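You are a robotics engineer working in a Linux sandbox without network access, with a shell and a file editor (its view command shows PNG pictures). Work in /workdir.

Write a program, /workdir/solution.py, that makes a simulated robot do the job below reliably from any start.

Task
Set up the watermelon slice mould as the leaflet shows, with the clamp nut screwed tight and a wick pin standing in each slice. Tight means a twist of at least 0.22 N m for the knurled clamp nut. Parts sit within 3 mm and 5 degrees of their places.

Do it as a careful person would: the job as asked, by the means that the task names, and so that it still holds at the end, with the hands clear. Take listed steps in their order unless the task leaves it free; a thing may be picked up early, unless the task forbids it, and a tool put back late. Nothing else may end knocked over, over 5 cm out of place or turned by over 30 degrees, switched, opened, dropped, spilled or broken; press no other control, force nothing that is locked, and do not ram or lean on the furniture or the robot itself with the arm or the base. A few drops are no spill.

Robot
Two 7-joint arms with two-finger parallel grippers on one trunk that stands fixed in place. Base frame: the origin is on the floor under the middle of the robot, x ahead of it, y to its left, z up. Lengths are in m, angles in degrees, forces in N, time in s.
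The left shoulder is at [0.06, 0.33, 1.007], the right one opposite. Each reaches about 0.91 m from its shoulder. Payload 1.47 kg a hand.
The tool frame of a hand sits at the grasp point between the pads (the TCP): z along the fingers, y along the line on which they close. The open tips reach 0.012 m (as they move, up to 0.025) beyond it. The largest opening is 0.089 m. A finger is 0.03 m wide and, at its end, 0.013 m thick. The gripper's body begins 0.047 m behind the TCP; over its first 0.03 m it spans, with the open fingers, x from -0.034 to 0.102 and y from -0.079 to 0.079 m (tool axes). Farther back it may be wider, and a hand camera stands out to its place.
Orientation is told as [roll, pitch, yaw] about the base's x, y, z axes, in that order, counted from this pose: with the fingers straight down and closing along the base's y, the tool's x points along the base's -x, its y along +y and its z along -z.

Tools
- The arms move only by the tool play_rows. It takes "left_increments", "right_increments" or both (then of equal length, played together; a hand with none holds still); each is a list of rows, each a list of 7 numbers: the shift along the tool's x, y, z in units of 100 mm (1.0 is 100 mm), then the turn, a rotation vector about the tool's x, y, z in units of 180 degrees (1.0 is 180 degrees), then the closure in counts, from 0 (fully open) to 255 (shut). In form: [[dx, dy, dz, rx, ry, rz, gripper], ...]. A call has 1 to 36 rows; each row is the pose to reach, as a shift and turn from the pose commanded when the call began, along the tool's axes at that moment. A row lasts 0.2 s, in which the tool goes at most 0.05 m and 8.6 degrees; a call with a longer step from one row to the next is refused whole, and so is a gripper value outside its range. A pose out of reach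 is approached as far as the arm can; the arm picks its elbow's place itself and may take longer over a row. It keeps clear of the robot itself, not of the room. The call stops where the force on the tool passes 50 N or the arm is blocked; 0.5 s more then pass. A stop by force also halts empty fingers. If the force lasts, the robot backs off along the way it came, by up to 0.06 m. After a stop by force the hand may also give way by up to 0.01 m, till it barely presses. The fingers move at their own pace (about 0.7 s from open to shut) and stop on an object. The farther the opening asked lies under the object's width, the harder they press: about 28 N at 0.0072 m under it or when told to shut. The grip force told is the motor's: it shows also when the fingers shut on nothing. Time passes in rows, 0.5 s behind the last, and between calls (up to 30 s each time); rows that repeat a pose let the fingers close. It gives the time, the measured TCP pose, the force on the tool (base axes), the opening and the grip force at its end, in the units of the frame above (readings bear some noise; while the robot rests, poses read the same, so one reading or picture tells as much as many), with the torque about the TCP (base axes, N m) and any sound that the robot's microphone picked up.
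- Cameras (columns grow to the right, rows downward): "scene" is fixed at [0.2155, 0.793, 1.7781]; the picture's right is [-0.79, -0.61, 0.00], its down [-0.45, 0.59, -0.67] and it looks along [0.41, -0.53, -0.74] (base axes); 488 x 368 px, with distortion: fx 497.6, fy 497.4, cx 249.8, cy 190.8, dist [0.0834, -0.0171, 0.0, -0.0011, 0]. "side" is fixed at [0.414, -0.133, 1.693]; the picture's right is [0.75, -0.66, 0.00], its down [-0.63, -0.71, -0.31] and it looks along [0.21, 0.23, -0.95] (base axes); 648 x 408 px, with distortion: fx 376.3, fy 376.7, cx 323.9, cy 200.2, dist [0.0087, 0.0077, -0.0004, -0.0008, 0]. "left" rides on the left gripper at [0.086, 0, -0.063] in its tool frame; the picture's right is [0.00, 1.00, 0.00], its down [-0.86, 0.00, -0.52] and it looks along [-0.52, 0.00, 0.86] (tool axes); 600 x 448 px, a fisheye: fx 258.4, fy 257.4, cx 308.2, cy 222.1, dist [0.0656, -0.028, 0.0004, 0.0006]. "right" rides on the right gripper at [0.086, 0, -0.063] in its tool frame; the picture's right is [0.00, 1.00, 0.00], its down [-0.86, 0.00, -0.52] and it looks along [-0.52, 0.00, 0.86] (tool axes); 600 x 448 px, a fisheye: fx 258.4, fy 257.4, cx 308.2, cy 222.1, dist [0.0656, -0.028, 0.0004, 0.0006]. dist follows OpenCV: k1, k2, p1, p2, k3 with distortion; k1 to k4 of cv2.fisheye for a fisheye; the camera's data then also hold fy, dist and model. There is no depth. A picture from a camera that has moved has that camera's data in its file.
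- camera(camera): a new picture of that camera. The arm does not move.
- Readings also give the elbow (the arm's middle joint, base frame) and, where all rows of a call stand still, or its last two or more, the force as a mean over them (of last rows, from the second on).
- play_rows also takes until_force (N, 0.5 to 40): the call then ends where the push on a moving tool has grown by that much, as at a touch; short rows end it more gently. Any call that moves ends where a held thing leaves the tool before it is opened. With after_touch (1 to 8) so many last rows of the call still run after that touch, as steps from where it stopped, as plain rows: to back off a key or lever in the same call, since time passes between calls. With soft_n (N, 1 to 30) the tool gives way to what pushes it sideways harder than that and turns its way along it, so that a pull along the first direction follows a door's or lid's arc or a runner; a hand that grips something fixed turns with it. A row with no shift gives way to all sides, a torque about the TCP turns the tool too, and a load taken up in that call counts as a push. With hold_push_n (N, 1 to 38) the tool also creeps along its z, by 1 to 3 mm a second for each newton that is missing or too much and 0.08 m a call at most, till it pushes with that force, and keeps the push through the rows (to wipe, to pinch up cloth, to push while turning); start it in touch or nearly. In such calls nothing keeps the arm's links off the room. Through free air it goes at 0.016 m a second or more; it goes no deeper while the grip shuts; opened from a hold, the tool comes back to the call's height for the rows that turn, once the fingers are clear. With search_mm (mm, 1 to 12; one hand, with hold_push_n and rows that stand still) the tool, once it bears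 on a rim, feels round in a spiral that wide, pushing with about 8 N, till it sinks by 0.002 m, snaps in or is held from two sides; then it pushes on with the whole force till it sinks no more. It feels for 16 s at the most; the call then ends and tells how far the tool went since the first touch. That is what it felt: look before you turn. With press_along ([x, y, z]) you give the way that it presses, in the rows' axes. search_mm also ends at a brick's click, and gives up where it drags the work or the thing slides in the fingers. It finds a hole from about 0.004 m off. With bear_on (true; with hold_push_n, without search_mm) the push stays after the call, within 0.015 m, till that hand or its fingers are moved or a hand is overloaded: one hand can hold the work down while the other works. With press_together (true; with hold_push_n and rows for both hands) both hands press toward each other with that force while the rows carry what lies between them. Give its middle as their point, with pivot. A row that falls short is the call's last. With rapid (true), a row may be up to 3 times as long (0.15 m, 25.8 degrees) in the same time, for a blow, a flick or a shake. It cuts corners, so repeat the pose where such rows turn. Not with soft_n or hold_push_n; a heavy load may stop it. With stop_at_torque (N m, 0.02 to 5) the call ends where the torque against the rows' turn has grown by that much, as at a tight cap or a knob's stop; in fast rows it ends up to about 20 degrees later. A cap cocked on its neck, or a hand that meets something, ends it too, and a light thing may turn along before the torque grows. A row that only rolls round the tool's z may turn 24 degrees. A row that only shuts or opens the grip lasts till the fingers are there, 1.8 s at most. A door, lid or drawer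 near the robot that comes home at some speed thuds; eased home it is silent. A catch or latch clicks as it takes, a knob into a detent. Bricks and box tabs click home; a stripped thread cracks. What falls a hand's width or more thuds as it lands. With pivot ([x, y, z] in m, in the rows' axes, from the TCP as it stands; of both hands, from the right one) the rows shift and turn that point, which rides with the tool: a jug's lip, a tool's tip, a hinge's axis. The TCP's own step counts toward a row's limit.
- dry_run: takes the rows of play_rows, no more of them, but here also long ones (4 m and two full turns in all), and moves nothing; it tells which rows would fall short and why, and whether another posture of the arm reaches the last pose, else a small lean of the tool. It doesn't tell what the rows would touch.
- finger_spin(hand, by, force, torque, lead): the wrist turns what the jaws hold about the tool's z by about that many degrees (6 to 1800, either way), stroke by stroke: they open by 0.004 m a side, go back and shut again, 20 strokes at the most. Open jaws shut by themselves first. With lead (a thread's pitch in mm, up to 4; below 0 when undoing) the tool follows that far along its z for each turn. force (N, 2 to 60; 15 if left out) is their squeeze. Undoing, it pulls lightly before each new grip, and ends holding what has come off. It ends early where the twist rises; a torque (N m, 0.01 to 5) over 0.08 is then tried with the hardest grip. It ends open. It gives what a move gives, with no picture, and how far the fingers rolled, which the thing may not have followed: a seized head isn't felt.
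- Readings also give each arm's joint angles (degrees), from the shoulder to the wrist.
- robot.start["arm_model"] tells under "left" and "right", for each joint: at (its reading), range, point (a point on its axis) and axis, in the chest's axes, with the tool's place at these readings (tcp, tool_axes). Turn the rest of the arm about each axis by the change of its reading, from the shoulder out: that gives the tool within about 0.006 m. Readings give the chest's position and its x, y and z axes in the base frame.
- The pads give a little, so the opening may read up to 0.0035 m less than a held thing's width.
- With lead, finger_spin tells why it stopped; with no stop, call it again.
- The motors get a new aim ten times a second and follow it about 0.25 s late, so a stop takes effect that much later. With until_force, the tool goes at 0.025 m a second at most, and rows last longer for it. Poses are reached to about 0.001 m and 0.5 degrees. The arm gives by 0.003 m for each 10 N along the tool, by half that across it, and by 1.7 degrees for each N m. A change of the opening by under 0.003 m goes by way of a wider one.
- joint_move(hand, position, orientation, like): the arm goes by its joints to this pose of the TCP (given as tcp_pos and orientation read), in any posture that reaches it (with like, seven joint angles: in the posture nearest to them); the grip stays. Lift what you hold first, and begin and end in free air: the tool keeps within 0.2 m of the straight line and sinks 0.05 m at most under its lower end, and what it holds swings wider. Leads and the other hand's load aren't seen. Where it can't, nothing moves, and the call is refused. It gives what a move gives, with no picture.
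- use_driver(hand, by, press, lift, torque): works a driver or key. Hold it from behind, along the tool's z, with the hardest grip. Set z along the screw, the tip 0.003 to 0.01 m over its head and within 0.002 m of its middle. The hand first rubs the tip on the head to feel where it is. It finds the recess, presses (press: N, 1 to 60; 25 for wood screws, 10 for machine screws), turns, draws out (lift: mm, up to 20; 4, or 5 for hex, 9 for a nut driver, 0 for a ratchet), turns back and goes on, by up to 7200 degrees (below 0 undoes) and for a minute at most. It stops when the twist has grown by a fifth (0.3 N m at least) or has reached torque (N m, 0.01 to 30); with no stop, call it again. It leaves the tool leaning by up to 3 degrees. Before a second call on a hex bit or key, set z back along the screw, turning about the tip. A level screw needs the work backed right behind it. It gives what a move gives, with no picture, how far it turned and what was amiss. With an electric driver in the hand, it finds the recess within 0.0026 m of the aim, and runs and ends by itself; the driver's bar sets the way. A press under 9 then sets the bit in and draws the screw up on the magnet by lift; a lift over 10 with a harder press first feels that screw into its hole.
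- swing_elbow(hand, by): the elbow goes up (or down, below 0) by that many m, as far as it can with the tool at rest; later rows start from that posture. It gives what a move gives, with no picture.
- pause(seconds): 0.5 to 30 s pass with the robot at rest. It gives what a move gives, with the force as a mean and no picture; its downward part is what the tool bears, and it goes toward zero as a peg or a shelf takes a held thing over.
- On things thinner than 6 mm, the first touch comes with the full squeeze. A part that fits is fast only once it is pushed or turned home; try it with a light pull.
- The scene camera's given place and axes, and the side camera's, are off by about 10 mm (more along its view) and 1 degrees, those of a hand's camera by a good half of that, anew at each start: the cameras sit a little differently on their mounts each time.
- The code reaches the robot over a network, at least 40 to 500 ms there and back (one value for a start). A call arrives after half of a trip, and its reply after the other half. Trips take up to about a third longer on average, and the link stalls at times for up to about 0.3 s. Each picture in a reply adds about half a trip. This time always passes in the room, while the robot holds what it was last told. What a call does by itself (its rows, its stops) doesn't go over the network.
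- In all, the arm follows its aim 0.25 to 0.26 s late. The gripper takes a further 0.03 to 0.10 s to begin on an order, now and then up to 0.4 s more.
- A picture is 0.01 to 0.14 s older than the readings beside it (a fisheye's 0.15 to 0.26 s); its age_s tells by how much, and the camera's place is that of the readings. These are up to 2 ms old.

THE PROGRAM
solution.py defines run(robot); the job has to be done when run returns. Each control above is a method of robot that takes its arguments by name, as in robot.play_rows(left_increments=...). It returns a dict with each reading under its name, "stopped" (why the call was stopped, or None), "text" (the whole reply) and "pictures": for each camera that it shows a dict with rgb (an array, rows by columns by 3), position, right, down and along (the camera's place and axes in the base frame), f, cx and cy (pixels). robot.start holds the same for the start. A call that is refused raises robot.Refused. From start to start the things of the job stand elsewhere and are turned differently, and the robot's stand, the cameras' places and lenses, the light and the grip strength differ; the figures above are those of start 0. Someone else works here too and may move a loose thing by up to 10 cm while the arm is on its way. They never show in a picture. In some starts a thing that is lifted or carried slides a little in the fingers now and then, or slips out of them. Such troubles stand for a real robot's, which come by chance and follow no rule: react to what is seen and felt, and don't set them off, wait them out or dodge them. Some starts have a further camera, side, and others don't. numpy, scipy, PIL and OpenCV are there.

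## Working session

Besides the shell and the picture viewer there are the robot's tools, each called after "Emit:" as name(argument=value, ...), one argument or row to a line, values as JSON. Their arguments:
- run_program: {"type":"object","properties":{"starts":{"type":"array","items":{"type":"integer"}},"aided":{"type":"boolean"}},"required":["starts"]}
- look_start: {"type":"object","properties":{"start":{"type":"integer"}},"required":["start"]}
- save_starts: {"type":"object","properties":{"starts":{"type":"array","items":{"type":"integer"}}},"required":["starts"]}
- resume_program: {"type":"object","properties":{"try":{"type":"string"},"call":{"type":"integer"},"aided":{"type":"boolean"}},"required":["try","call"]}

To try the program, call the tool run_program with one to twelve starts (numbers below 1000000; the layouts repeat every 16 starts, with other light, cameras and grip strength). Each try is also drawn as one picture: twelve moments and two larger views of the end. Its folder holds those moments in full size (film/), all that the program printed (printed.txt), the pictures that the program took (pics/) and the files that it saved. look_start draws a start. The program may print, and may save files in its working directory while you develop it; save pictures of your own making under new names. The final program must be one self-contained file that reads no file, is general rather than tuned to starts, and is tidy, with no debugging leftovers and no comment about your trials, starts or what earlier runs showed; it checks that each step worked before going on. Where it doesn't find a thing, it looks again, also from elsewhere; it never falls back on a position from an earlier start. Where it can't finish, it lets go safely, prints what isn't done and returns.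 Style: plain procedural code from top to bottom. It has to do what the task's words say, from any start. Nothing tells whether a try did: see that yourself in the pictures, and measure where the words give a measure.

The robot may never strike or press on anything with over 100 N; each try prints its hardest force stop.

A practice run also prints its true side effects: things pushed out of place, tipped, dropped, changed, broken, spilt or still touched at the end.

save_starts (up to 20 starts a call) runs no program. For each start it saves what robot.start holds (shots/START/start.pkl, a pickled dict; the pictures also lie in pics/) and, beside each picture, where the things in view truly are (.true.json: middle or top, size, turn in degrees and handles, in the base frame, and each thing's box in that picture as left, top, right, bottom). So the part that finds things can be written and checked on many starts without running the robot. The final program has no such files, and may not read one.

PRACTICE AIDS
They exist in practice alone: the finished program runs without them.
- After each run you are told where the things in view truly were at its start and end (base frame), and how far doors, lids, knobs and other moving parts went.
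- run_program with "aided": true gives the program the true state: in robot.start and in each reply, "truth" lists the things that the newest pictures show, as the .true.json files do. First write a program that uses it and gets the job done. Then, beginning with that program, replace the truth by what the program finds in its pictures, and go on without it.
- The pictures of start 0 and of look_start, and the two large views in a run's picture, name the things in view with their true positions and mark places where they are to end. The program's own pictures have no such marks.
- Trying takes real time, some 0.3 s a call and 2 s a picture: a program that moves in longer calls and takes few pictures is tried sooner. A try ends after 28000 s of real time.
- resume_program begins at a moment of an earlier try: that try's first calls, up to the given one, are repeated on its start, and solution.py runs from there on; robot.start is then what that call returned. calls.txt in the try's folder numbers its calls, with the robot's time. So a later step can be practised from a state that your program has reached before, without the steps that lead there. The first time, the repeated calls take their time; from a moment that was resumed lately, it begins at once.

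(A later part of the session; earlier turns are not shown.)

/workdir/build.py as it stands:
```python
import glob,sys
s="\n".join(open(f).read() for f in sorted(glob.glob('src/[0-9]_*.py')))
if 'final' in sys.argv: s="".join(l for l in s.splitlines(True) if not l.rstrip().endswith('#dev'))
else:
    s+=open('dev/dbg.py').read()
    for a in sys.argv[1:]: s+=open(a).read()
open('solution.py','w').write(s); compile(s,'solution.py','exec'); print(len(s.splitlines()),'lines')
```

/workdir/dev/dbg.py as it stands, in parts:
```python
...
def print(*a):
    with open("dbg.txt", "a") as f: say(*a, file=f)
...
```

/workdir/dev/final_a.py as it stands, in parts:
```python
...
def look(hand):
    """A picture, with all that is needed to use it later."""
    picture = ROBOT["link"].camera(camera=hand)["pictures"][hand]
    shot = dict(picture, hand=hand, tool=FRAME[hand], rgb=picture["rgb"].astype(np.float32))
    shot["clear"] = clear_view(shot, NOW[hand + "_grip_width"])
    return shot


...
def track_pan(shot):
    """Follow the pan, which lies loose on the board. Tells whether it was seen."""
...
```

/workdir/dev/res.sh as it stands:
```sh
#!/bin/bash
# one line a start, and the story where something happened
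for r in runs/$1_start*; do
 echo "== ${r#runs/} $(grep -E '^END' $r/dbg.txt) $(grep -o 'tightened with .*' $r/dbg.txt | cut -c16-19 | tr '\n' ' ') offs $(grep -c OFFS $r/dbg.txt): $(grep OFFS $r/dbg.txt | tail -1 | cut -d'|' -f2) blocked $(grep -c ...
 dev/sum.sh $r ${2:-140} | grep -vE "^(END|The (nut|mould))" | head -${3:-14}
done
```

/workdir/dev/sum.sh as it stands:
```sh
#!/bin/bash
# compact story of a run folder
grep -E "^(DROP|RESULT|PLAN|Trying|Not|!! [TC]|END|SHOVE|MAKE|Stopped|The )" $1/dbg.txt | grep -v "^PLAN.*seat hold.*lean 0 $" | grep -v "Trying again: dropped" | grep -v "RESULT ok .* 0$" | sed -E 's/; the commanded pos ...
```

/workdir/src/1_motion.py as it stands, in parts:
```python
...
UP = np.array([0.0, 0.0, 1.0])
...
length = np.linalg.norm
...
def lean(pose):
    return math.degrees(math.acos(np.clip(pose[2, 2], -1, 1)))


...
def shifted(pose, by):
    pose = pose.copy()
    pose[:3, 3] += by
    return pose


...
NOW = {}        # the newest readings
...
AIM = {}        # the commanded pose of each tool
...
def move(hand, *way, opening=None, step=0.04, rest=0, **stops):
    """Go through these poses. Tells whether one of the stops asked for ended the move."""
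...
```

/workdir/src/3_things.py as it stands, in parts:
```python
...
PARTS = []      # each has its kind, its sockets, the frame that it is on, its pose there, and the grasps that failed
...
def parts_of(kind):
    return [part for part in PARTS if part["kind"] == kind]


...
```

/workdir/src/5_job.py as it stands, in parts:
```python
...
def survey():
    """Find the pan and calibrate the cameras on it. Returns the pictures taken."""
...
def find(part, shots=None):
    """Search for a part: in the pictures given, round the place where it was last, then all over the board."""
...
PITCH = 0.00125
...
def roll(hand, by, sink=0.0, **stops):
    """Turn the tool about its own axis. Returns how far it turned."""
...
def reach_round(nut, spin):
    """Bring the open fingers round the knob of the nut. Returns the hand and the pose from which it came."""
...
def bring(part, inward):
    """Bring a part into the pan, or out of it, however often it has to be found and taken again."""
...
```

Emit:
run_program(
  starts=[800,801,802,803,804,805,806,807,808,809,810,811],
  aided=true,
)

```text
start 800: the program ran to its end; ended at 909 s after 371 calls; force stops 0; side effects: none; picture: runs/040_start800/film.png
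truly, at the start (base frame, m): grooved mould core middle [0.609, 0.356, 0.755], turned 53.0 degrees; mould divider middle [0.705, 0.385, 0.763], turned 0.0 degrees; mould divider middle [0.705, 0.349, 0.763], turned 0.0 degrees; mould divider middle [0.705, 0.313, 0.763], turned 0.0 degrees; mould divider middle [0.705, 0.277, 0.763], turned 0.0 degrees; mould divider middle [0.705, 0.241, 0.763], turned 0.0 degrees; mould divider middle [0.705, 0.205, 0.763], turned 0.0 degrees; wick pin middle [0.634, -0.081, 0.769], turned 0.0 degrees; wick pin middle [0.636, -0.136, 0.769], turned 0.0 degrees; wick pin middle [0.635, -0.189, 0.769], turned 0.0 degrees; wick pin middle [0.695, -0.079, 0.769], turned 0.0 degrees; wick pin middle [0.695, -0.134, 0.769], turned 0.0 degrees; wick pin middle [0.694, -0.19, 0.769], turned 0.0 degrees; knurled clamp nut middle [0.842, -0.103, 0.758], turned 138.0 degrees
truly, at the end (base frame, m): grooved mould core middle [0.684, 0.08, 0.77], turned 28.0 degrees; mould divider middle [0.647, 0.103, 0.778], turned -31.0 degrees; mould divider middle [0.646, 0.059, 0.778], turned 28.0 degrees; mould divider middle [0.685, 0.123, 0.778], turned -91.0 degrees; mould divider middle [0.721, 0.1, 0.778], turned 28.0 degrees; mould divider middle [0.72, 0.057, 0.778], turned -31.0 degrees; mould divider middle [0.682, 0.037, 0.778], turned -92.0 degrees; wick pin middle [0.661, 0.123, 0.774], turned -1.0 degrees; wick pin middle [0.635, 0.081, 0.774], turned 13.0 degrees; wick pin middle [0.657, 0.039, 0.774], turned 12.0 degrees; wick pin middle [0.707, 0.12, 0.774], turned -61.0 degrees; wick pin middle [0.731, 0.078, 0.774], turned 13.0 degrees; wick pin middle [0.706, 0.039, 0.774], turned 74.0 degrees; knurled clamp nut middle [0.683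, 0.08, 0.805], turned 165.0 degrees

start 801: the program ran to its end; ended at 744 s after 329 calls; force stops 0; side effects: none; picture: runs/040_start801/film.png
truly, at the start (base frame, m): grooved mould core middle [0.64, 0.418, 0.746], turned -90.0 degrees; mould divider middle [0.655, 0.335, 0.763], turned 0.0 degrees; mould divider middle [0.655, 0.299, 0.763], turned 0.0 degrees; mould divider middle [0.655, 0.263, 0.763], turned 0.0 degrees; mould divider middle [0.655, 0.227, 0.763], turned 0.0 degrees; mould divider middle [0.655, 0.191, 0.763], turned 0.0 degrees; mould divider middle [0.655, 0.155, 0.763], turned 0.0 degrees; wick pin middle [0.584, -0.131, 0.769], turned 0.0 degrees; wick pin middle [0.586, -0.186, 0.769], turned 0.0 degrees; wick pin middle [0.585, -0.239, 0.769], turned 0.0 degrees; wick pin middle [0.645, -0.129, 0.769], turned 0.0 degrees; wick pin middle [0.645, -0.184, 0.769], turned 0.0 degrees; wick pin middle [0.644, -0.24, 0.769], turned 0.0 degrees; knurled clamp nut middle [0.539, -0.13, 0.758], turned -13.0 degrees; slice mould pan middle [0.635, 0.03, 0.768], turned -90.0 degrees; mould board middle [0.685, 0.03, 0.743], turned -90.0 degrees
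truly, at the end (base frame, m): grooved mould core middle [0.635, 0.03, 0.77], turned 149.0 degrees; mould divider middle [0.598, 0.051, 0.778], turned -30.0 degrees; mould divider middle [0.598, 0.009, 0.778], turned 30.0 degrees; mould divider middle [0.635, 0.073, 0.778], turned -90.0 degrees; mould divider middle [0.671, 0.051, 0.778], turned 30.0 degrees; mould divider middle [0.671, 0.008, 0.778], turned -30.0 degrees; mould divider middle [0.634, -0.012, 0.778], turned -90.0 degrees; wick pin middle [0.609, 0.072, 0.774], turned 15.0 degrees; wick pin middle [0.585, 0.03, 0.774], turned 15.0 degrees; wick pin middle [0.609, -0.012, 0.774], turned 14.0 degrees; wick pin middle [0.657, 0.071, 0.774], turned 15.0 degrees; wick pin middle [0.681, 0.03, 0.774], turned 15.0 degrees; wick pin middle [0.659, -0.013, 0.774], turned 75.0 degrees; knurled clamp nut middle [0.634, 0.03, 0.805], turned 26.0 degrees

start 802: the program ran to its end; ended at 831 s after 388 calls; force stops 0; side effects: none; picture: runs/040_start802/film.png
truly, at the start (base frame, m): grooved mould core middle [0.673, 0.364, 0.747], turned 0.0 degrees; mould divider middle [0.705, 0.285, 0.763], turned 0.0 degrees; mould divider middle [0.705, 0.249, 0.763], turned 0.0 degrees; mould divider middle [0.705, 0.213, 0.763], turned 0.0 degrees; mould divider middle [0.705, 0.177, 0.763], turned 0.0 degrees; mould divider middle [0.705, 0.141, 0.763], turned 0.0 degrees; mould divider middle [0.705, 0.105, 0.763], turned 0.0 degrees; wick pin middle [0.634, -0.181, 0.769], turned 0.0 degrees; wick pin middle [0.636, -0.236, 0.769], turned 0.0 degrees; wick pin middle [0.635, -0.289, 0.769], turned 0.0 degrees; wick pin middle [0.695, -0.179, 0.769], turned 0.0 degrees; wick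 pin middle [0.695, -0.234, 0.769], turned 0.0 degrees; wick pin middle [0.694, -0.29, 0.769], turned 0.0 degrees; knurled clamp nut middle [0.853, 0.194, 0.758], turned 31.0 degrees; door middle [0.0, -0.672, 0.999], turned to 0.0 degrees (shut 0.0, open 100.0)
truly, at the end (base frame, m): grooved mould core middle [0.682, -0.019, 0.77], turned -97.0 degrees; mould divider middle [0.648, 0.007, 0.778], turned -37.0 degrees; mould divider middle [0.644, -0.035, 0.778], turned 23.0 degrees; mould divider middle [0.687, 0.024, 0.778], turned -97.0 degrees; mould divider middle [0.721, -0.001, 0.778], turned 24.0 degrees; mould divider middle [0.716, -0.044, 0.778], turned -37.0 degrees; mould divider middle [0.677, -0.061, 0.778], turned -97.0 degrees; wick pin middle [0.662, 0.026, 0.774], turned 68.0 degrees; wick pin middle [0.633, -0.013, 0.774], turned 8.0 degrees; wick pin middle [0.652, -0.057, 0.774], turned 26.0 degrees; wick pin middle [0.71, 0.019, 0.774], turned 8.0 degrees; wick pin middle [0.729, -0.023, 0.774], turned 8.0 degrees; wick pin middle [0.7, -0.062, 0.774], turned 83.0 degrees; knurled clamp nut middle [0.682, -0.018, 0.805], turned 14.0 degrees
truly, parts that move: door turns from 0 (shut) to 100 (open) degrees: 0 at the start, 0 to 0 on the way, 0 at the end

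start 803: the program ran to its end; ended at 836 s after 362 calls; force stops 0; side effects: none; picture: runs/040_start803/film.png
truly, at the start (base frame, m): grooved mould core middle [0.551, 0.327, 0.755], turned 95.0 degrees; mould divider middle [0.655, 0.385, 0.763], turned 0.0 degrees; mould divider middle [0.655, 0.349, 0.763], turned 0.0 degrees; mould divider middle [0.655, 0.313, 0.763], turned 0.0 degrees; mould divider middle [0.655, 0.277, 0.763], turned 0.0 degrees; mould divider middle [0.655, 0.241, 0.763], turned 0.0 degrees; mould divider middle [0.655, 0.205, 0.763], turned 0.0 degrees; wick pin middle [0.584, -0.081, 0.769], turned 0.0 degrees; wick pin middle [0.586, -0.136, 0.769], turned 0.0 degrees; wick pin middle [0.585, -0.189, 0.769], turned 0.0 degrees; wick pin middle [0.645, -0.079, 0.769], turned 0.0 degrees; wick pin middle [0.645, -0.134, 0.769], turned 0.0 degrees; wick pin middle [0.644, -0.19, 0.769], turned 0.0 degrees; knurled clamp nut middle [0.808, 0.281, 0.758], turned -6.0 degrees; slice mould pan middle [0.635, 0.08, 0.768], turned -90.0 degrees
truly, at the end (base frame, m): grooved mould core middle [0.635, 0.08, 0.77], turned 90.0 degrees; mould divider middle [0.598, 0.101, 0.778], turned -30.0 degrees; mould divider middle [0.597, 0.059, 0.778], turned 29.0 degrees; mould divider middle [0.634, 0.123, 0.778], turned -91.0 degrees; mould divider middle [0.671, 0.102, 0.778], turned 30.0 degrees; mould divider middle [0.671, 0.058, 0.778], turned -30.0 degrees; mould divider middle [0.634, 0.038, 0.778], turned -91.0 degrees; wick pin middle [0.609, 0.122, 0.774], turned 45.0 degrees; wick pin middle [0.585, 0.081, 0.774], turned 14.0 degrees; wick pin middle [0.609, 0.038, 0.774], turned 14.0 degrees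; wick pin middle [0.659, 0.121, 0.774], turned 57.0 degrees; wick pin middle [0.681, 0.08, 0.774], turned 13.0 degrees; wick pin middle [0.657, 0.04, 0.774], turned 74.0 degrees; knurled clamp nut middle [0.634, 0.081, 0.805], turned -23.0 degrees

start 804: the program ran to its end; ended at 936 s after 387 calls; force stops 0; side effects: none; picture: runs/040_start804/film.png
truly, at the start (base frame, m): grooved mould core middle [0.722, 0.264, 0.755], turned -125.0 degrees; mould divider middle [0.655, 0.385, 0.763], turned 0.0 degrees; mould divider middle [0.655, 0.349, 0.763], turned 0.0 degrees; mould divider middle [0.655, 0.313, 0.763], turned 0.0 degrees; mould divider middle [0.655, 0.277, 0.763], turned 0.0 degrees; mould divider middle [0.655, 0.241, 0.763], turned 0.0 degrees; mould divider middle [0.655, 0.205, 0.763], turned 0.0 degrees; wick pin middle [0.584, -0.081, 0.769], turned 0.0 degrees; wick pin middle [0.586, -0.136, 0.769], turned 0.0 degrees; wick pin middle [0.585, -0.189, 0.769], turned 0.0 degrees; wick pin middle [0.645, -0.079, 0.769], turned 0.0 degrees; wick pin middle [0.645, -0.134, 0.769], turned 0.0 degrees; wick pin middle [0.644, -0.19, 0.769], turned 0.0 degrees; knurled clamp nut middle [0.836, 0.206, 0.758], turned -82.0 degrees; slice mould pan middle [0.635, 0.08, 0.768], turned -90.0 degrees; mould board middle [0.685, 0.08, 0.743], turned -90.0 degrees
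truly, at the end (base frame, m): grooved mould core middle [0.636, 0.08, 0.77], turned -149.0 degrees; mould divider middle [0.599, 0.1, 0.778], turned -30.0 degrees; mould divider middle [0.599, 0.058, 0.778], turned 29.0 degrees; mould divider middle [0.635, 0.122, 0.778], turned -90.0 degrees; mould divider middle [0.673, 0.101, 0.778], turned 30.0 degrees; mould divider middle [0.673, 0.059, 0.778], turned -30.0 degrees; mould divider middle [0.636, 0.037, 0.778], turned -90.0 degrees; wick pin middle [0.61, 0.123, 0.774], turned 15.0 degrees; wick pin middle [0.586, 0.08, 0.774], turned 15.0 degrees; wick pin middle [0.612, 0.04, 0.774], turned 14.0 degrees; wick pin middle [0.66, 0.123, 0.774], turned 60.0 degrees; wick pin middle [0.682, 0.08, 0.774], turned 15.0 degrees; wick pin middle [0.658, 0.04, 0.774], turned 75.0 degrees; knurled clamp nut middle [0.635, 0.08, 0.805], turned -106.0 degrees

start 805: the program ran to its end; ended at 840 s after 378 calls; force stops 0; side effects: none; picture: runs/040_start805/film.png
truly, at the start (base frame, m): grooved mould core middle [0.798, 0.27, 0.755], turned 30.0 degrees; mould divider middle [0.655, 0.335, 0.763], turned 0.0 degrees; mould divider middle [0.655, 0.299, 0.763], turned 0.0 degrees; mould divider middle [0.655, 0.263, 0.763], turned 0.0 degrees; mould divider middle [0.655, 0.227, 0.763], turned 0.0 degrees; mould divider middle [0.655, 0.191, 0.763], turned 0.0 degrees; mould divider middle [0.655, 0.155, 0.763], turned 0.0 degrees; wick pin middle [0.584, -0.131, 0.769], turned 0.0 degrees; wick pin middle [0.586, -0.186, 0.769], turned 0.0 degrees; wick pin middle [0.585, -0.239, 0.769], turned 0.0 degrees; wick pin middle [0.645, -0.129, 0.769], turned 0.0 degrees; wick pin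 middle [0.645, -0.184, 0.769], turned 0.0 degrees; wick pin middle [0.644, -0.24, 0.769], turned 0.0 degrees; knurled clamp nut middle [0.561, 0.151, 0.758], turned 170.0 degrees; slice mould pan middle [0.635, 0.03, 0.768], turned -90.0 degrees; mould board middle [0.685, 0.03, 0.743], turned -90.0 degrees
truly, at the end (base frame, m): grooved mould core middle [0.636, 0.029, 0.77], turned 30.0 degrees; mould divider middle [0.599, 0.049, 0.778], turned -30.0 degrees; mould divider middle [0.599, 0.007, 0.778], turned 30.0 degrees; mould divider middle [0.636, 0.071, 0.778], turned -90.0 degrees; mould divider middle [0.673, 0.05, 0.778], turned 30.0 degrees; mould divider middle [0.672, 0.008, 0.778], turned -30.0 degrees; mould divider middle [0.636, -0.014, 0.778], turned -90.0 degrees; wick pin middle [0.612, 0.07, 0.774], turned 15.0 degrees; wick pin middle [0.586, 0.028, 0.774], turned 15.0 degrees; wick pin middle [0.61, -0.013, 0.774], turned 15.0 degrees; wick pin middle [0.659, 0.07, 0.774], turned 16.0 degrees; wick pin middle [0.682, 0.028, 0.774], turned 15.0 degrees; wick pin middle [0.659, -0.011, 0.774], turned 75.0 degrees; knurled clamp nut middle [0.635, 0.029, 0.805], turned 172.0 degrees

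start 806: the program ran to its end; ended at 757 s after 355 calls; force stops 0; side effects: none; picture: runs/040_start806/film.png
truly, at the start (base frame, m): grooved mould core middle [0.799, 0.214, 0.755], turned 121.0 degrees; mould divider middle [0.655, 0.335, 0.763], turned 0.0 degrees; mould divider middle [0.655, 0.299, 0.763], turned 0.0 degrees; mould divider middle [0.655, 0.263, 0.763], turned 0.0 degrees; mould divider middle [0.655, 0.227, 0.763], turned 0.0 degrees; mould divider middle [0.655, 0.191, 0.763], turned 0.0 degrees; mould divider middle [0.655, 0.155, 0.763], turned 0.0 degrees; wick pin middle [0.584, -0.131, 0.769], turned 0.0 degrees; wick pin middle [0.586, -0.186, 0.769], turned 0.0 degrees; wick pin middle [0.585, -0.239, 0.769], turned 0.0 degrees; wick pin middle [0.645, -0.129, 0.769], turned 0.0 degrees; wick pin middle [0.645, -0.184, 0.769], turned 0.0 degrees; wick pin middle [0.644, -0.24, 0.769], turned 0.0 degrees; knurled clamp nut middle [0.733, 0.254, 0.758], turned -106.0 degrees; slice mould pan middle [0.635, 0.03, 0.768], turned -90.0 degrees; mould board middle [0.685, 0.03, 0.743], turned -90.0 degrees
truly, at the end (base frame, m): grooved mould core middle [0.637, 0.029, 0.77], turned 90.0 degrees; mould divider middle [0.6, 0.051, 0.778], turned -30.0 degrees; mould divider middle [0.599, 0.008, 0.778], turned 29.0 degrees; mould divider middle [0.637, 0.072, 0.778], turned -90.0 degrees; mould divider middle [0.674, 0.05, 0.778], turned 30.0 degrees; mould divider middle [0.673, 0.008, 0.778], turned -30.0 degrees; mould divider middle [0.636, -0.013, 0.778], turned -91.0 degrees; wick pin middle [0.614, 0.071, 0.774], turned 14.0 degrees; wick pin middle [0.589, 0.029, 0.774], turned 14.0 degrees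; wick pin middle [0.612, -0.01, 0.774], turned 14.0 degrees; wick pin middle [0.659, 0.07, 0.774], turned 14.0 degrees; wick pin middle [0.683, 0.029, 0.774], turned 15.0 degrees; wick pin middle [0.659, -0.011, 0.774], turned 74.0 degrees; knurled clamp nut middle [0.636, 0.03, 0.805], turned -111.0 degrees

start 807: the program ran to its end; ended at 854 s after 358 calls; force stops 0; side effects: none; picture: runs/040_start807/film.png
truly, at the start (base frame, m): grooved mould core middle [0.582, 0.354, 0.755], turned -149.0 degrees; mould divider middle [0.655, 0.385, 0.763], turned 0.0 degrees; mould divider middle [0.655, 0.349, 0.763], turned 0.0 degrees; mould divider middle [0.655, 0.313, 0.763], turned 0.0 degrees; mould divider middle [0.655, 0.277, 0.763], turned 0.0 degrees; mould divider middle [0.655, 0.241, 0.763], turned 0.0 degrees; mould divider middle [0.655, 0.205, 0.763], turned 0.0 degrees; wick pin middle [0.584, -0.081, 0.769], turned 0.0 degrees; wick pin middle [0.586, -0.136, 0.769], turned 0.0 degrees; wick pin middle [0.585, -0.189, 0.769], turned 0.0 degrees; wick pin middle [0.645, -0.079, 0.769], turned 0.0 degrees; wick pin middle [0.645, -0.134, 0.769], turned 0.0 degrees; wick pin middle [0.644, -0.19, 0.769], turned 0.0 degrees; knurled clamp nut middle [0.731, -0.192, 0.758], turned -143.0 degrees; slice mould pan middle [0.635, 0.08, 0.768], turned -90.0 degrees
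truly, at the end (base frame, m): grooved mould core middle [0.636, 0.08, 0.77], turned 149.0 degrees; mould divider middle [0.599, 0.101, 0.778], turned -30.0 degrees; mould divider middle [0.599, 0.058, 0.778], turned 30.0 degrees; mould divider middle [0.637, 0.123, 0.778], turned -90.0 degrees; mould divider middle [0.673, 0.1, 0.778], turned 30.0 degrees; mould divider middle [0.672, 0.058, 0.778], turned -30.0 degrees; mould divider middle [0.636, 0.037, 0.778], turned -91.0 degrees; wick pin middle [0.611, 0.123, 0.774], turned 14.0 degrees; wick pin middle [0.586, 0.08, 0.774], turned 13.0 degrees; wick pin middle [0.61, 0.038, 0.774], turned 15.0 degrees; wick pin middle [0.659, 0.122, 0.774], turned 59.0 degrees; wick pin middle [0.682, 0.079, 0.774], turned 14.0 degrees; wick pin middle [0.658, 0.037, 0.774], turned 74.0 degrees; knurled clamp nut middle [0.636, 0.08, 0.805], turned -125.0 degrees

start 808: the program ran to its end; ended at 800 s after 363 calls; force stops 0; side effects: none; picture: runs/040_start808/film.png
truly, at the start (base frame, m): grooved mould core middle [0.721, 0.256, 0.755], turned -24.0 degrees; mould divider middle [0.655, 0.385, 0.763], turned 0.0 degrees; mould divider middle [0.655, 0.349, 0.763], turned 0.0 degrees; mould divider middle [0.655, 0.313, 0.763], turned 0.0 degrees; mould divider middle [0.655, 0.277, 0.763], turned 0.0 degrees; mould divider middle [0.655, 0.241, 0.763], turned 0.0 degrees; mould divider middle [0.655, 0.205, 0.763], turned 0.0 degrees; wick pin middle [0.584, -0.081, 0.769], turned 0.0 degrees; wick pin middle [0.586, -0.136, 0.769], turned 0.0 degrees; wick pin middle [0.585, -0.189, 0.769], turned 0.0 degrees; wick pin middle [0.645, -0.079, 0.769], turned 0.0 degrees; wick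 pin middle [0.645, -0.134, 0.769], turned 0.0 degrees; wick pin middle [0.644, -0.19, 0.769], turned 0.0 degrees; knurled clamp nut middle [0.777, -0.167, 0.758], turned -147.0 degrees; slice mould pan middle [0.635, 0.08, 0.768], turned -90.0 degrees; mould board middle [0.685, 0.08, 0.743], turned -90.0 degrees
truly, at the end (base frame, m): grooved mould core middle [0.635, 0.08, 0.77], turned -30.0 degrees; mould divider middle [0.599, 0.101, 0.778], turned -30.0 degrees; mould divider middle [0.598, 0.059, 0.778], turned 30.0 degrees; mould divider middle [0.635, 0.122, 0.778], turned -90.0 degrees; mould divider middle [0.672, 0.101, 0.778], turned 30.0 degrees; mould divider middle [0.672, 0.059, 0.778], turned -30.0 degrees; mould divider middle [0.636, 0.037, 0.778], turned -90.0 degrees; wick pin middle [0.61, 0.122, 0.774], turned 16.0 degrees; wick pin middle [0.586, 0.08, 0.774], turned 15.0 degrees; wick pin middle [0.61, 0.037, 0.774], turned 15.0 degrees; wick pin middle [0.659, 0.12, 0.774], turned 61.0 degrees; wick pin middle [0.681, 0.079, 0.774], turned 15.0 degrees; wick pin middle [0.658, 0.037, 0.774], turned 75.0 degrees; knurled clamp nut middle [0.635, 0.08, 0.805], turned -114.0 degrees

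start 809: the program ran to its end; ended at 813 s after 360 calls; force stops 0; side effects: none; picture: runs/040_start809/film.png
truly, at the start (base frame, m): grooved mould core middle [0.556, 0.34, 0.755], turned 129.0 degrees; mould divider middle [0.655, 0.385, 0.763], turned 0.0 degrees; mould divider middle [0.655, 0.349, 0.763], turned 0.0 degrees; mould divider middle [0.655, 0.313, 0.763], turned 0.0 degrees; mould divider middle [0.655, 0.277, 0.763], turned 0.0 degrees; mould divider middle [0.655, 0.241, 0.763], turned 0.0 degrees; mould divider middle [0.655, 0.205, 0.763], turned 0.0 degrees; wick pin middle [0.584, -0.081, 0.769], turned 0.0 degrees; wick pin middle [0.586, -0.136, 0.769], turned 0.0 degrees; wick pin middle [0.585, -0.189, 0.769], turned 0.0 degrees; wick pin middle [0.645, -0.079, 0.769], turned 0.0 degrees; wick pin middle [0.645, -0.134, 0.769], turned 0.0 degrees; wick pin middle [0.644, -0.19, 0.769], turned 0.0 degrees; knurled clamp nut middle [0.7, -0.223, 0.758], turned 179.0 degrees; slice mould pan middle [0.635, 0.08, 0.768], turned -90.0 degrees; mould board middle [0.685, 0.08, 0.743], turned -90.0 degrees
truly, at the end (base frame, m): grooved mould core middle [0.635, 0.08, 0.77], turned 91.0 degrees; mould divider middle [0.598, 0.1, 0.778], turned -30.0 degrees; mould divider middle [0.598, 0.058, 0.778], turned 29.0 degrees; mould divider middle [0.635, 0.122, 0.778], turned -90.0 degrees; mould divider middle [0.672, 0.101, 0.778], turned 30.0 degrees; mould divider middle [0.672, 0.058, 0.778], turned -30.0 degrees; mould divider middle [0.635, 0.037, 0.778], turned -91.0 degrees; wick pin middle [0.61, 0.122, 0.774], turned 14.0 degrees; wick pin middle [0.585, 0.08, 0.774], turned 15.0 degrees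; wick pin middle [0.612, 0.039, 0.774], turned 14.0 degrees; wick pin middle [0.658, 0.121, 0.774], turned 58.0 degrees; wick pin middle [0.681, 0.079, 0.774], turned 15.0 degrees; wick pin middle [0.659, 0.037, 0.774], turned 76.0 degrees; knurled clamp nut middle [0.635, 0.08, 0.805], turned -152.0 degrees

start 810: the program ran to its end; ended at 784 s after 336 calls; force stops 0; side effects: none; picture: runs/040_start810/film.png
truly, at the start (base frame, m): grooved mould core middle [0.753, -0.024, 0.755], turned 86.0 degrees; mould divider middle [0.655, 0.235, 0.763], turned 0.0 degrees; mould divider middle [0.655, 0.199, 0.763], turned 0.0 degrees; mould divider middle [0.655, 0.163, 0.763], turned 0.0 degrees; mould divider middle [0.655, 0.127, 0.763], turned 0.0 degrees; mould divider middle [0.655, 0.091, 0.763], turned 0.0 degrees; mould divider middle [0.655, 0.055, 0.763], turned 0.0 degrees; wick pin middle [0.584, -0.231, 0.769], turned 0.0 degrees; wick pin middle [0.586, -0.286, 0.769], turned 0.0 degrees; wick pin middle [0.585, -0.339, 0.769], turned 0.0 degrees; wick pin middle [0.645, -0.229, 0.769], turned 0.0 degrees; wick pin middle [0.645, -0.284, 0.769], turned 0.0 degrees; wick pin middle [0.644, -0.34, 0.769], turned 0.0 degrees; knurled clamp nut middle [0.54, -0.319, 0.758], turned 151.0 degrees; slice mould pan middle [0.635, -0.07, 0.768], turned -90.0 degrees; mould board middle [0.685, -0.07, 0.743], turned -90.0 degrees
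truly, at the end (base frame, m): grooved mould core middle [0.636, -0.07, 0.77], turned 92.0 degrees; mould divider middle [0.599, -0.049, 0.778], turned -31.0 degrees; mould divider middle [0.6, -0.091, 0.778], turned 29.0 degrees; mould divider middle [0.636, -0.027, 0.778], turned -90.0 degrees; mould divider middle [0.673, -0.048, 0.778], turned 31.0 degrees; mould divider middle [0.673, -0.091, 0.778], turned -30.0 degrees; mould divider middle [0.636, -0.112, 0.778], turned 90.0 degrees; wick pin middle [0.613, -0.028, 0.774], turned -45.0 degrees; wick pin middle [0.587, -0.07, 0.774], turned 31.0 degrees; wick pin middle [0.61, -0.111, 0.774], turned 30.0 degrees; wick pin middle [0.658, -0.029, 0.774], turned 15.0 degrees; wick pin middle [0.684, -0.069, 0.774], turned 30.0 degrees; wick pin middle [0.659, -0.11, 0.774], turned -30.0 degrees; knurled clamp nut middle [0.636, -0.069, 0.805], turned -180.0 degrees

start 811: the program ran to its end; ended at 709 s after 343 calls; force stops 0; side effects: none; picture: runs/040_start811/film.png
truly, at the start (base frame, m): grooved mould core middle [0.677, 0.305, 0.755], turned -18.0 degrees; mould divider middle [0.755, 0.385, 0.763], turned 0.0 degrees; mould divider middle [0.755, 0.349, 0.763], turned 0.0 degrees; mould divider middle [0.755, 0.313, 0.763], turned 0.0 degrees; mould divider middle [0.755, 0.277, 0.763], turned 0.0 degrees; mould divider middle [0.755, 0.241, 0.763], turned 0.0 degrees; mould divider middle [0.755, 0.205, 0.763], turned 0.0 degrees; wick pin middle [0.684, -0.081, 0.769], turned 0.0 degrees; wick pin middle [0.686, -0.136, 0.769], turned 0.0 degrees; wick pin middle [0.685, -0.189, 0.769], turned 0.0 degrees; wick pin middle [0.745, -0.079, 0.769], turned 0.0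 degrees; wick pin middle [0.745, -0.134, 0.769], turned 0.0 degrees; wick pin middle [0.744, -0.19, 0.769], turned 0.0 degrees; knurled clamp nut middle [0.859, 0.178, 0.758], turned 153.0 degrees
truly, at the end (base frame, m): grooved mould core middle [0.737, 0.079, 0.77], turned -49.0 degrees; mould divider middle [0.709, 0.111, 0.778], turned -48.0 degrees; mould divider middle [0.695, 0.07, 0.778], turned 12.0 degrees; mould divider middle [0.75, 0.12, 0.778], turned -107.0 degrees; mould divider middle [0.778, 0.088, 0.778], turned 13.0 degrees; mould divider middle [0.765, 0.048, 0.778], turned -48.0 degrees; mould divider middle [0.724, 0.039, 0.778], turned -108.0 degrees; wick pin middle [0.725, 0.127, 0.774], turned -1.0 degrees; wick pin middle [0.69, 0.094, 0.774], turned -3.0 degrees; wick pin middle [0.699, 0.047, 0.774], turned -3.0 degrees; wick pin middle [0.771, 0.111, 0.774], turned 42.0 degrees; wick pin middle [0.781, 0.065, 0.774], turned -18.0 degrees; wick pin middle [0.747, 0.031, 0.774], turned 27.0 degrees; knurled clamp nut middle [0.736, 0.079, 0.805], turned 115.0 degrees
```

```bash
cd /workdir; dev/res.sh 040
```

```text
== 040_start800 END t909 0.38  offs 11:  3 2 2 1 3 4 blocked 2 core tilt 0
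== 040_start801 END t744 0.37  offs 6:  2 2 2 3 3 3 blocked 0 core tilt 0
== 040_start802 END t831 0.38  offs 9:  3 3 2 3 2 3 blocked 7 core tilt 0
PLAN core 0 c30 t64 left mat hold [0. 0. 25.] [-1. 58. 89.] [0. -30. 60.] [-10. 19.] [0.673 0.349 0.745] lean 88 [0.62 , 0.2 , 0.739]), 0)
== 040_start803 END t836 0.34  offs 7:  3 3 2 2 3 3 blocked 3 core tilt 0
Trying again: stopped in row 3 (left hand): the held thing left the tool
!! TROUBLE c236 t536 []
== 040_start804 END t936 0.36  offs 10:  2 4 3 3 4 4 blocked 5 core tilt 0
== 040_start805 END t840 0.34  offs 8:  2 2 4 2 3 2 blocked 5 core tilt 0
Trying again: the core is not where it was
!! TROUBLE c34 t101 [([105, 177, 16], 22.0, 0)]
== 040_start806 END t757 0.35  offs 11:  3 2 3 2 2 3 blocked 1 core tilt 0
== 040_start807 END t854 0.38  offs 7:  3 3 3 3 2 2 blocked 10 core tilt 0
== 040_start808 END t800 0.35  offs 6:  2 2 3 2 2 2 blocked 9 core tilt 0
Trying again: stopped in row 2 (right hand): the held thing left the tool
!! TROUBLE c302 t658 []
== 040_start809 END t813 0.35  offs 8:  3 2 3 3 2 3 blocked 8 core tilt 0
== 040_start810 END t784 0.38  offs 7:  4 1 2 2 2 3 blocked 3 core tilt 0
== 040_start811 END t709 0.41  offs 7:  2 2 2 3 3 3 blocked 8 core tilt 0
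```

```bash
cd /workdir; for s in 811 802; do grep -E "stroke|twist|   pan " runs/040_start$s/dbg.txt | awk '/stroke/{f=1} f' | head -34 | tail -27 | cut -c1-110 | awk '!/pan/ || n++<1'; done; python3 - <<'EOF'
import pickle,numpy as np
for s in (811,802):
    L=pickle.load(open(f'/workdir/runs/040_start{s}/log.pkl','rb')); out=[]
    for i,(n,r) in enumerate(L):
        T=[t for t in r.get('truth',[]) if 'core' in t['name']]
        if T and 150<i<270:
            y=T[0]['yaw']
            if not out or abs(out[-1][1]-y)>0.6: out.append((i,y))
    print(s,out)
EOF
```

```text
   stroke 210 c167 t327 err [ 1.8 -1.9 -0.2] F [3.8, -3.8, -0.3] Mz -0.02 w 0.0323
   stroke 210 c171 t340 err [-0.9 -1.6  0.4] F [-6.0, -0.4, 3.6] Mz 0.06 w 0.0316
   stroke 210 c175 t353 err [ 2.1 -1.5 -0.2] F [4.4, -1.6, 0.0] Mz -0.03 w 0.0319
   stroke 210 c179 t367 err [-0.2 -1.4 -0.3] F [-4.2, 1.7, 1.6] Mz -0.01 w 0.0321
   stroke 210 c183 t380 err [ 2.8 -1.7 -0.3] F [-0.1, 1.7, 0.1] Mz 0.04 w 0.0318
   stroke 210 c187 t393 err [-0.6 -1.1  0.3] F [-1.3, 1.7, 2.0] Mz 0.0 w 0.0321
   stroke 210 c191 t406 err [2.8 0.4 0. ] F [6.7, 0.5, -0.5] Mz 0.04 w 0.0323
   stroke 210 c195 t419 err [ 1.5 -0.5 -0.4] F [1.3, 0.3, -0.2] Mz 0.02 w 0.0318
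   stroke 210 c199 t432 err [ 0.7 -1.3 -0.5] F [2.9, -0.1, 0.2] Mz -0.01 w 0.0324
   stroke 210 c203 t444 err [ 0.7 -0.7  0.3] F [-0.5, 1.2, 2.1] Mz -0.06 w 0.0319
   stroke 51 c207 t453 err [0. 0. 0.] F [-1.4, -0.5, 0.6] Mz -0.11 w 0.0314
   twist 0.16 c212 t460 err [ 0.2 -0.3  6.2] F [0.9, -0.2, 7.0] Mz 0.14 w 0.0316
   twist 0.18 c213 t460 err [ 0.1 -0.3  6.2] F [0.4, -0.7, 5.8] Mz 0.16 w 0.0316
   twist 0.21 c214 t461 err [ 0.1 -0.3  6.2] F [-0.4, -0.5, 5.0] Mz 0.19 w 0.0316
   twist 0.22 c215 t462 err [ 0.1 -0.3  6.2] F [0.1, -0.6, 6.1] Mz 0.2 w 0.0316
   twist 0.23 c216 t463 err [ 0.1 -0.3  6.2] F [-0.2, -0.6, 5.4] Mz 0.21 w 0.0316
   twist 0.29 c217 t463 err [ 0.1 -0.3  6.2] F [0.4, -1.2, 6.3] Mz 0.27 w 0.0316
   twist 0.30 c218 t464 err [ 0.1 -0.3  6.2] F [0.4, 0.5, 5.7] Mz 0.28 w 0.0316
   twist 0.33 c219 t465 err [ 0.1 -0.3  6.2] F [0.2, -0.1, 5.4] Mz 0.31 w 0.0316
   twist 0.41 c220 t466 err [ 0.1 -0.2  6.2] F [0.1, -0.6, 5.7] Mz 0.39 w 0.0316
   pan [0.7361 0.0794 0.7384] -17.98 [([0.736, 0.079, 0.768], -108.0)]
   stroke 210 c190 t393 err [-1.3 -4.8  1. ] F [0.2, -6.4, 1.6] Mz 0.04 w 0.0317
   stroke 210 c194 t406 err [-2.5 -3.5  1.6] F [-4.5, -7.1, 2.5] Mz 0.04 w 0.0316
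   stroke 210 c198 t419 err [-3.1 -1.2  1.2] F [-3.3, -4.2, 1.0] Mz 0.02 w 0.0322
   stroke 210 c202 t432 err [-3.   0.2  1.3] F [-4.8, -3.5, 2.7] Mz 0.06 w 0.0319
   stroke 210 c206 t445 err [-3.2  1.8  1.9] F [-3.2, 0.3, 2.5] Mz 0.05 w 0.0317
   stroke 210 c210 t458 err [-3.2  2.7  1.3] F [-1.4, 2.2, 0.0] Mz 0.04 w 0.0321
   stroke 210 c214 t470 err [-2.8  2.6  1. ] F [-3.7, 1.2, 0.1] Mz 0.01 w 0.0316
   stroke 210 c218 t483 err [-3.   2.8  0.9] F [0.2, 3.2, 0.6] Mz 0.03 w 0.0316
   stroke 210 c222 t495 err [-2.9  2.3  0.9] F [-1.5, 1.7, -0.2] Mz 0.04 w 0.0321
   stroke 210 c226 t508 err [-2.9  2.9  0.8] F [-0.1, 3.5, 0.7] Mz 0.05 w 0.0317
   stroke 42 c230 t515 err [0. 0. 0.] F [-0.2, -0.4, -0.5] Mz -0.14 w 0.0317
   twist 0.17 c235 t521 err [0.  0.4 5. ] F [-5.0, -3.2, 8.0] Mz 0.15 w 0.032
   twist 0.21 c236 t521 err [0.  0.4 5. ] F [-3.9, -1.2, 7.1] Mz 0.19 w 0.032
   twist 0.26 c237 t522 err [0.  0.4 5. ] F [-3.3, -1.4, 6.3] Mz 0.24 w 0.032
   twist 0.23 c238 t523 err [0.  0.4 5. ] F [-3.2, -0.8, 7.0] Mz 0.21 w 0.032
   twist 0.28 c239 t524 err [0.  0.4 5. ] F [-2.6, 0.4, 6.6] Mz 0.26 w 0.032
   twist 0.27 c240 t525 err [-0.1  0.4  5. ] F [-2.4, 0.4, 6.7] Mz 0.25 w 0.032
   twist 0.33 c241 t526 err [0.  0.4 5. ] F [-2.0, -0.7, 6.5] Mz 0.31 w 0.032
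   twist 0.32 c242 t526 err [0.  0.3 5. ] F [-2.7, -2.3, 6.5] Mz 0.3 w 0.032
   twist 0.38 c243 t527 err [0.  0.2 5. ] F [-3.0, -0.9, 6.4] Mz 0.36 w 0.0314
   pan [ 0.6822 -0.0183  0.7386] -6.78 [([0.682, -0.018, 0.768], -97.0)]
811 [(151, -31.0), (167, -38.0), (171, -36.0), (175, -42.0), (179, -41.0), (183, -47.0), (187, -45.0), (191, -48.0), (203, -49.0)]
802 [(151, -90.0), (190, -93.0), (194, -95.0), (202, -96.0), (210, -97.0)]
```

```bash
cd /workdir; cat > dev/x11.py <<'EOF'

# ---- stroke variants
def set_up():
    shots = survey()
    for part in parts_of("core") + parts_of("nut"): find(part, shots)
    nut,=parts_of("nut"); bring(PARTS[0],True)
    for p in parts_of("divider"): p["kind0"]=1
    globals()["is_due"]=lambda part: True
    bring(nut,True)
    def state():
        t=[t for t in DEV["truth"] if "core" in t["name"]][0]; return np.array([1000*t["centre"][0],1000*t["centre"][1],t["yaw"]])
    for name,stroke,grip,bear in (("270",270,0,0),("210",210,0,0),("270light",270,0.029,0),("270bear",270,0,0.002),("210light",210,0.029,0)):
        hand,above=reach_round(nut,stroke/2); log=[]; n=1500//stroke
        for sign in (1,-1):
            s0=state(); F=[]
            for k in range(n):
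                move(hand,opening=grip)
                if bear: move(hand,shifted(AIM[hand],-bear*UP))
                by=roll(hand,sign*stroke,sign*PITCH*stroke/360,stop_at_torque=0.12); F.append((round(length(NOW[hand+"_contact_force"][:2])),round(NOW[hand+"_contact_force"][2])))
                if bear: move(hand,shifted(AIM[hand],bear*UP),opening=0.042)
                else: move(hand,opening=0.042)
                if by!=sign*stroke: print("RESULT stopped",by)
                if k<n-1: roll(hand,-by)
            print("RESULT",name,sign,"lean %.1f"%(180-lean(AIM[hand])),(state()-s0).round(),F,NOW[hand+"_joint angles"][6])
        move(hand,above,rest=2); track_pan(look(hand))
EOF
python3 build.py dev/x11.py
```

```text
1858 lines
```

Emit:
run_program(
  starts=[811,827,802],
  aided=true,
)

```text
start 811: the program ran to its end; ended at 164 s after 74 calls; force stops 0; side effects: none; picture: runs/041_start811/film.png
truly, at the start (base frame, m): grooved mould core middle [0.677, 0.305, 0.755], turned -18.0 degrees; mould divider middle [0.755, 0.385, 0.763], turned 0.0 degrees; mould divider middle [0.755, 0.349, 0.763], turned 0.0 degrees; mould divider middle [0.755, 0.313, 0.763], turned 0.0 degrees; mould divider middle [0.755, 0.277, 0.763], turned 0.0 degrees; mould divider middle [0.755, 0.241, 0.763], turned 0.0 degrees; mould divider middle [0.755, 0.205, 0.763], turned 0.0 degrees; wick pin middle [0.684, -0.081, 0.769], turned 0.0 degrees; wick pin middle [0.686, -0.136, 0.769], turned 0.0 degrees; wick pin middle [0.685, -0.189, 0.769], turned 0.0 degrees; wick pin middle [0.745, -0.079, 0.769], turned 0.0 degrees; wick pin middle [0.745, -0.134, 0.769], turned 0.0 degrees; wick pin middle [0.744, -0.19, 0.769], turned 0.0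 degrees; knurled clamp nut middle [0.859, 0.178, 0.758], turned 153.0 degrees
truly, at the end (base frame, m): grooved mould core middle [0.735, 0.08, 0.77], turned -30.0 degrees; mould divider middle [0.755, 0.385, 0.763], turned 0.0 degrees; mould divider middle [0.755, 0.349, 0.763], turned 0.0 degrees; mould divider middle [0.755, 0.313, 0.763], turned 0.0 degrees; mould divider middle [0.755, 0.277, 0.763], turned 0.0 degrees; mould divider middle [0.755, 0.241, 0.763], turned 0.0 degrees; mould divider middle [0.755, 0.205, 0.763], turned 0.0 degrees; wick pin middle [0.684, -0.081, 0.769], turned 0.0 degrees; wick pin middle [0.686, -0.136, 0.769], turned 0.0 degrees; wick pin middle [0.685, -0.189, 0.769], turned 0.0 degrees; wick pin middle [0.745, -0.079, 0.769], turned 0.0 degrees; wick pin middle [0.745, -0.134, 0.769], turned 0.0 degrees; wick pin middle [0.744, -0.19, 0.769], turned 0.0 degrees; knurled clamp nut middle [0.735, 0.08, 0.812], turned 140.0 degrees

start 827: the program ran to its end; ended at 173 s after 75 calls; force stops 0; side effects: none; picture: runs/041_start827/film.png
truly, at the start (base frame, m): grooved mould core middle [0.677, 0.305, 0.755], turned -18.0 degrees; mould divider middle [0.755, 0.385, 0.763], turned 0.0 degrees; mould divider middle [0.755, 0.349, 0.763], turned 0.0 degrees; mould divider middle [0.755, 0.313, 0.763], turned 0.0 degrees; mould divider middle [0.755, 0.277, 0.763], turned 0.0 degrees; mould divider middle [0.755, 0.241, 0.763], turned 0.0 degrees; mould divider middle [0.755, 0.205, 0.763], turned 0.0 degrees; wick pin middle [0.684, -0.081, 0.769], turned 0.0 degrees; wick pin middle [0.686, -0.136, 0.769], turned 0.0 degrees; wick pin middle [0.685, -0.189, 0.769], turned 0.0 degrees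; wick pin middle [0.745, -0.079, 0.769], turned 0.0 degrees; wick pin middle [0.745, -0.134, 0.769], turned 0.0 degrees; wick pin middle [0.744, -0.19, 0.769], turned 0.0 degrees; knurled clamp nut middle [0.859, 0.178, 0.758], turned 153.0 degrees; slice mould pan middle [0.735, 0.08, 0.768], turned -90.0 degrees
truly, at the end (base frame, m): grooved mould core middle [0.734, 0.08, 0.77], turned -30.0 degrees; mould divider middle [0.755, 0.385, 0.763], turned 0.0 degrees; mould divider middle [0.755, 0.349, 0.763], turned 0.0 degrees; mould divider middle [0.755, 0.313, 0.763], turned 0.0 degrees; mould divider middle [0.755, 0.277, 0.763], turned 0.0 degrees; mould divider middle [0.755, 0.241, 0.763], turned 0.0 degrees; mould divider middle [0.755, 0.205, 0.763], turned 0.0 degrees; wick pin middle [0.684, -0.081, 0.769], turned 0.0 degrees; wick pin middle [0.686, -0.136, 0.769], turned 0.0 degrees; wick pin middle [0.685, -0.189, 0.769], turned 0.0 degrees; wick pin middle [0.745, -0.079, 0.769], turned 0.0 degrees; wick pin middle [0.745, -0.134, 0.769], turned 0.0 degrees; wick pin middle [0.744, -0.19, 0.769], turned 0.0 degrees; knurled clamp nut middle [0.735, 0.08, 0.812], turned 146.0 degrees

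start 802: the program ran to its end; ended at 234 s after 102 calls; force stops 0; side effects: none; picture: runs/041_start802/film.png
truly, at the start (base frame, m): grooved mould core middle [0.673, 0.364, 0.747], turned 0.0 degrees; mould divider middle [0.705, 0.285, 0.763], turned 0.0 degrees; mould divider middle [0.705, 0.249, 0.763], turned 0.0 degrees; mould divider middle [0.705, 0.213, 0.763], turned 0.0 degrees; mould divider middle [0.705, 0.177, 0.763], turned 0.0 degrees; mould divider middle [0.705, 0.141, 0.763], turned 0.0 degrees; mould divider middle [0.705, 0.105, 0.763], turned 0.0 degrees; wick pin middle [0.634, -0.181, 0.769], turned 0.0 degrees; wick pin middle [0.636, -0.236, 0.769], turned 0.0 degrees; wick pin middle [0.635, -0.289, 0.769], turned 0.0 degrees; wick pin middle [0.695, -0.179, 0.769], turned 0.0 degrees; wick pin middle [0.695, -0.234, 0.769], turned 0.0 degrees; wick pin middle [0.694, -0.29, 0.769], turned 0.0 degrees; knurled clamp nut middle [0.853, 0.194, 0.758], turned 31.0 degrees; door middle [0.0, -0.672, 0.999], turned to 0.0 degrees (shut 0.0, open 100.0)
truly, at the end (base frame, m): grooved mould core middle [0.685, -0.019, 0.77], turned -89.0 degrees; mould divider middle [0.705, 0.285, 0.763], turned 0.0 degrees; mould divider middle [0.705, 0.249, 0.763], turned 0.0 degrees; mould divider middle [0.705, 0.213, 0.763], turned 0.0 degrees; mould divider middle [0.705, 0.177, 0.763], turned 0.0 degrees; mould divider middle [0.705, 0.141, 0.763], turned 0.0 degrees; mould divider middle [0.705, 0.105, 0.763], turned 0.0 degrees; wick pin middle [0.634, -0.181, 0.769], turned 0.0 degrees; wick pin middle [0.636, -0.236, 0.769], turned 0.0 degrees; wick pin middle [0.635, -0.289, 0.769], turned 0.0 degrees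; wick pin middle [0.695, -0.179, 0.769], turned 0.0 degrees; wick pin middle [0.695, -0.234, 0.769], turned 0.0 degrees; wick pin middle [0.694, -0.29, 0.769], turned 0.0 degrees; knurled clamp nut middle [0.685, -0.02, 0.812], turned 24.0 degrees
truly, parts that move: door turns from 0 (shut) to 100 (open) degrees: 0 at the start, 0 to 0 on the way, 0 at the end
```

```bash
cd /workdir; for s in 811 827 802; do echo == $s; grep -E "RESULT|Stopp|CRASH|Trying" runs/041_start$s/dbg.txt | cut -c1-170; done
```

```text
== 811
Stopped, since play_rows was refused: the rows must be a list of 1 to 36 entries. Not done: slotting the dividers, tightening the nut, standing the wick pins.
== 827
Stopped, since play_rows was refused: the rows must be a list of 1 to 36 entries. Not done: slotting the dividers, tightening the nut, standing the wick pins.
== 802
Stopped, since play_rows was refused: the rows must be a list of 1 to 36 entries. Not done: slotting the dividers, tightening the nut, standing the wick pins.
```

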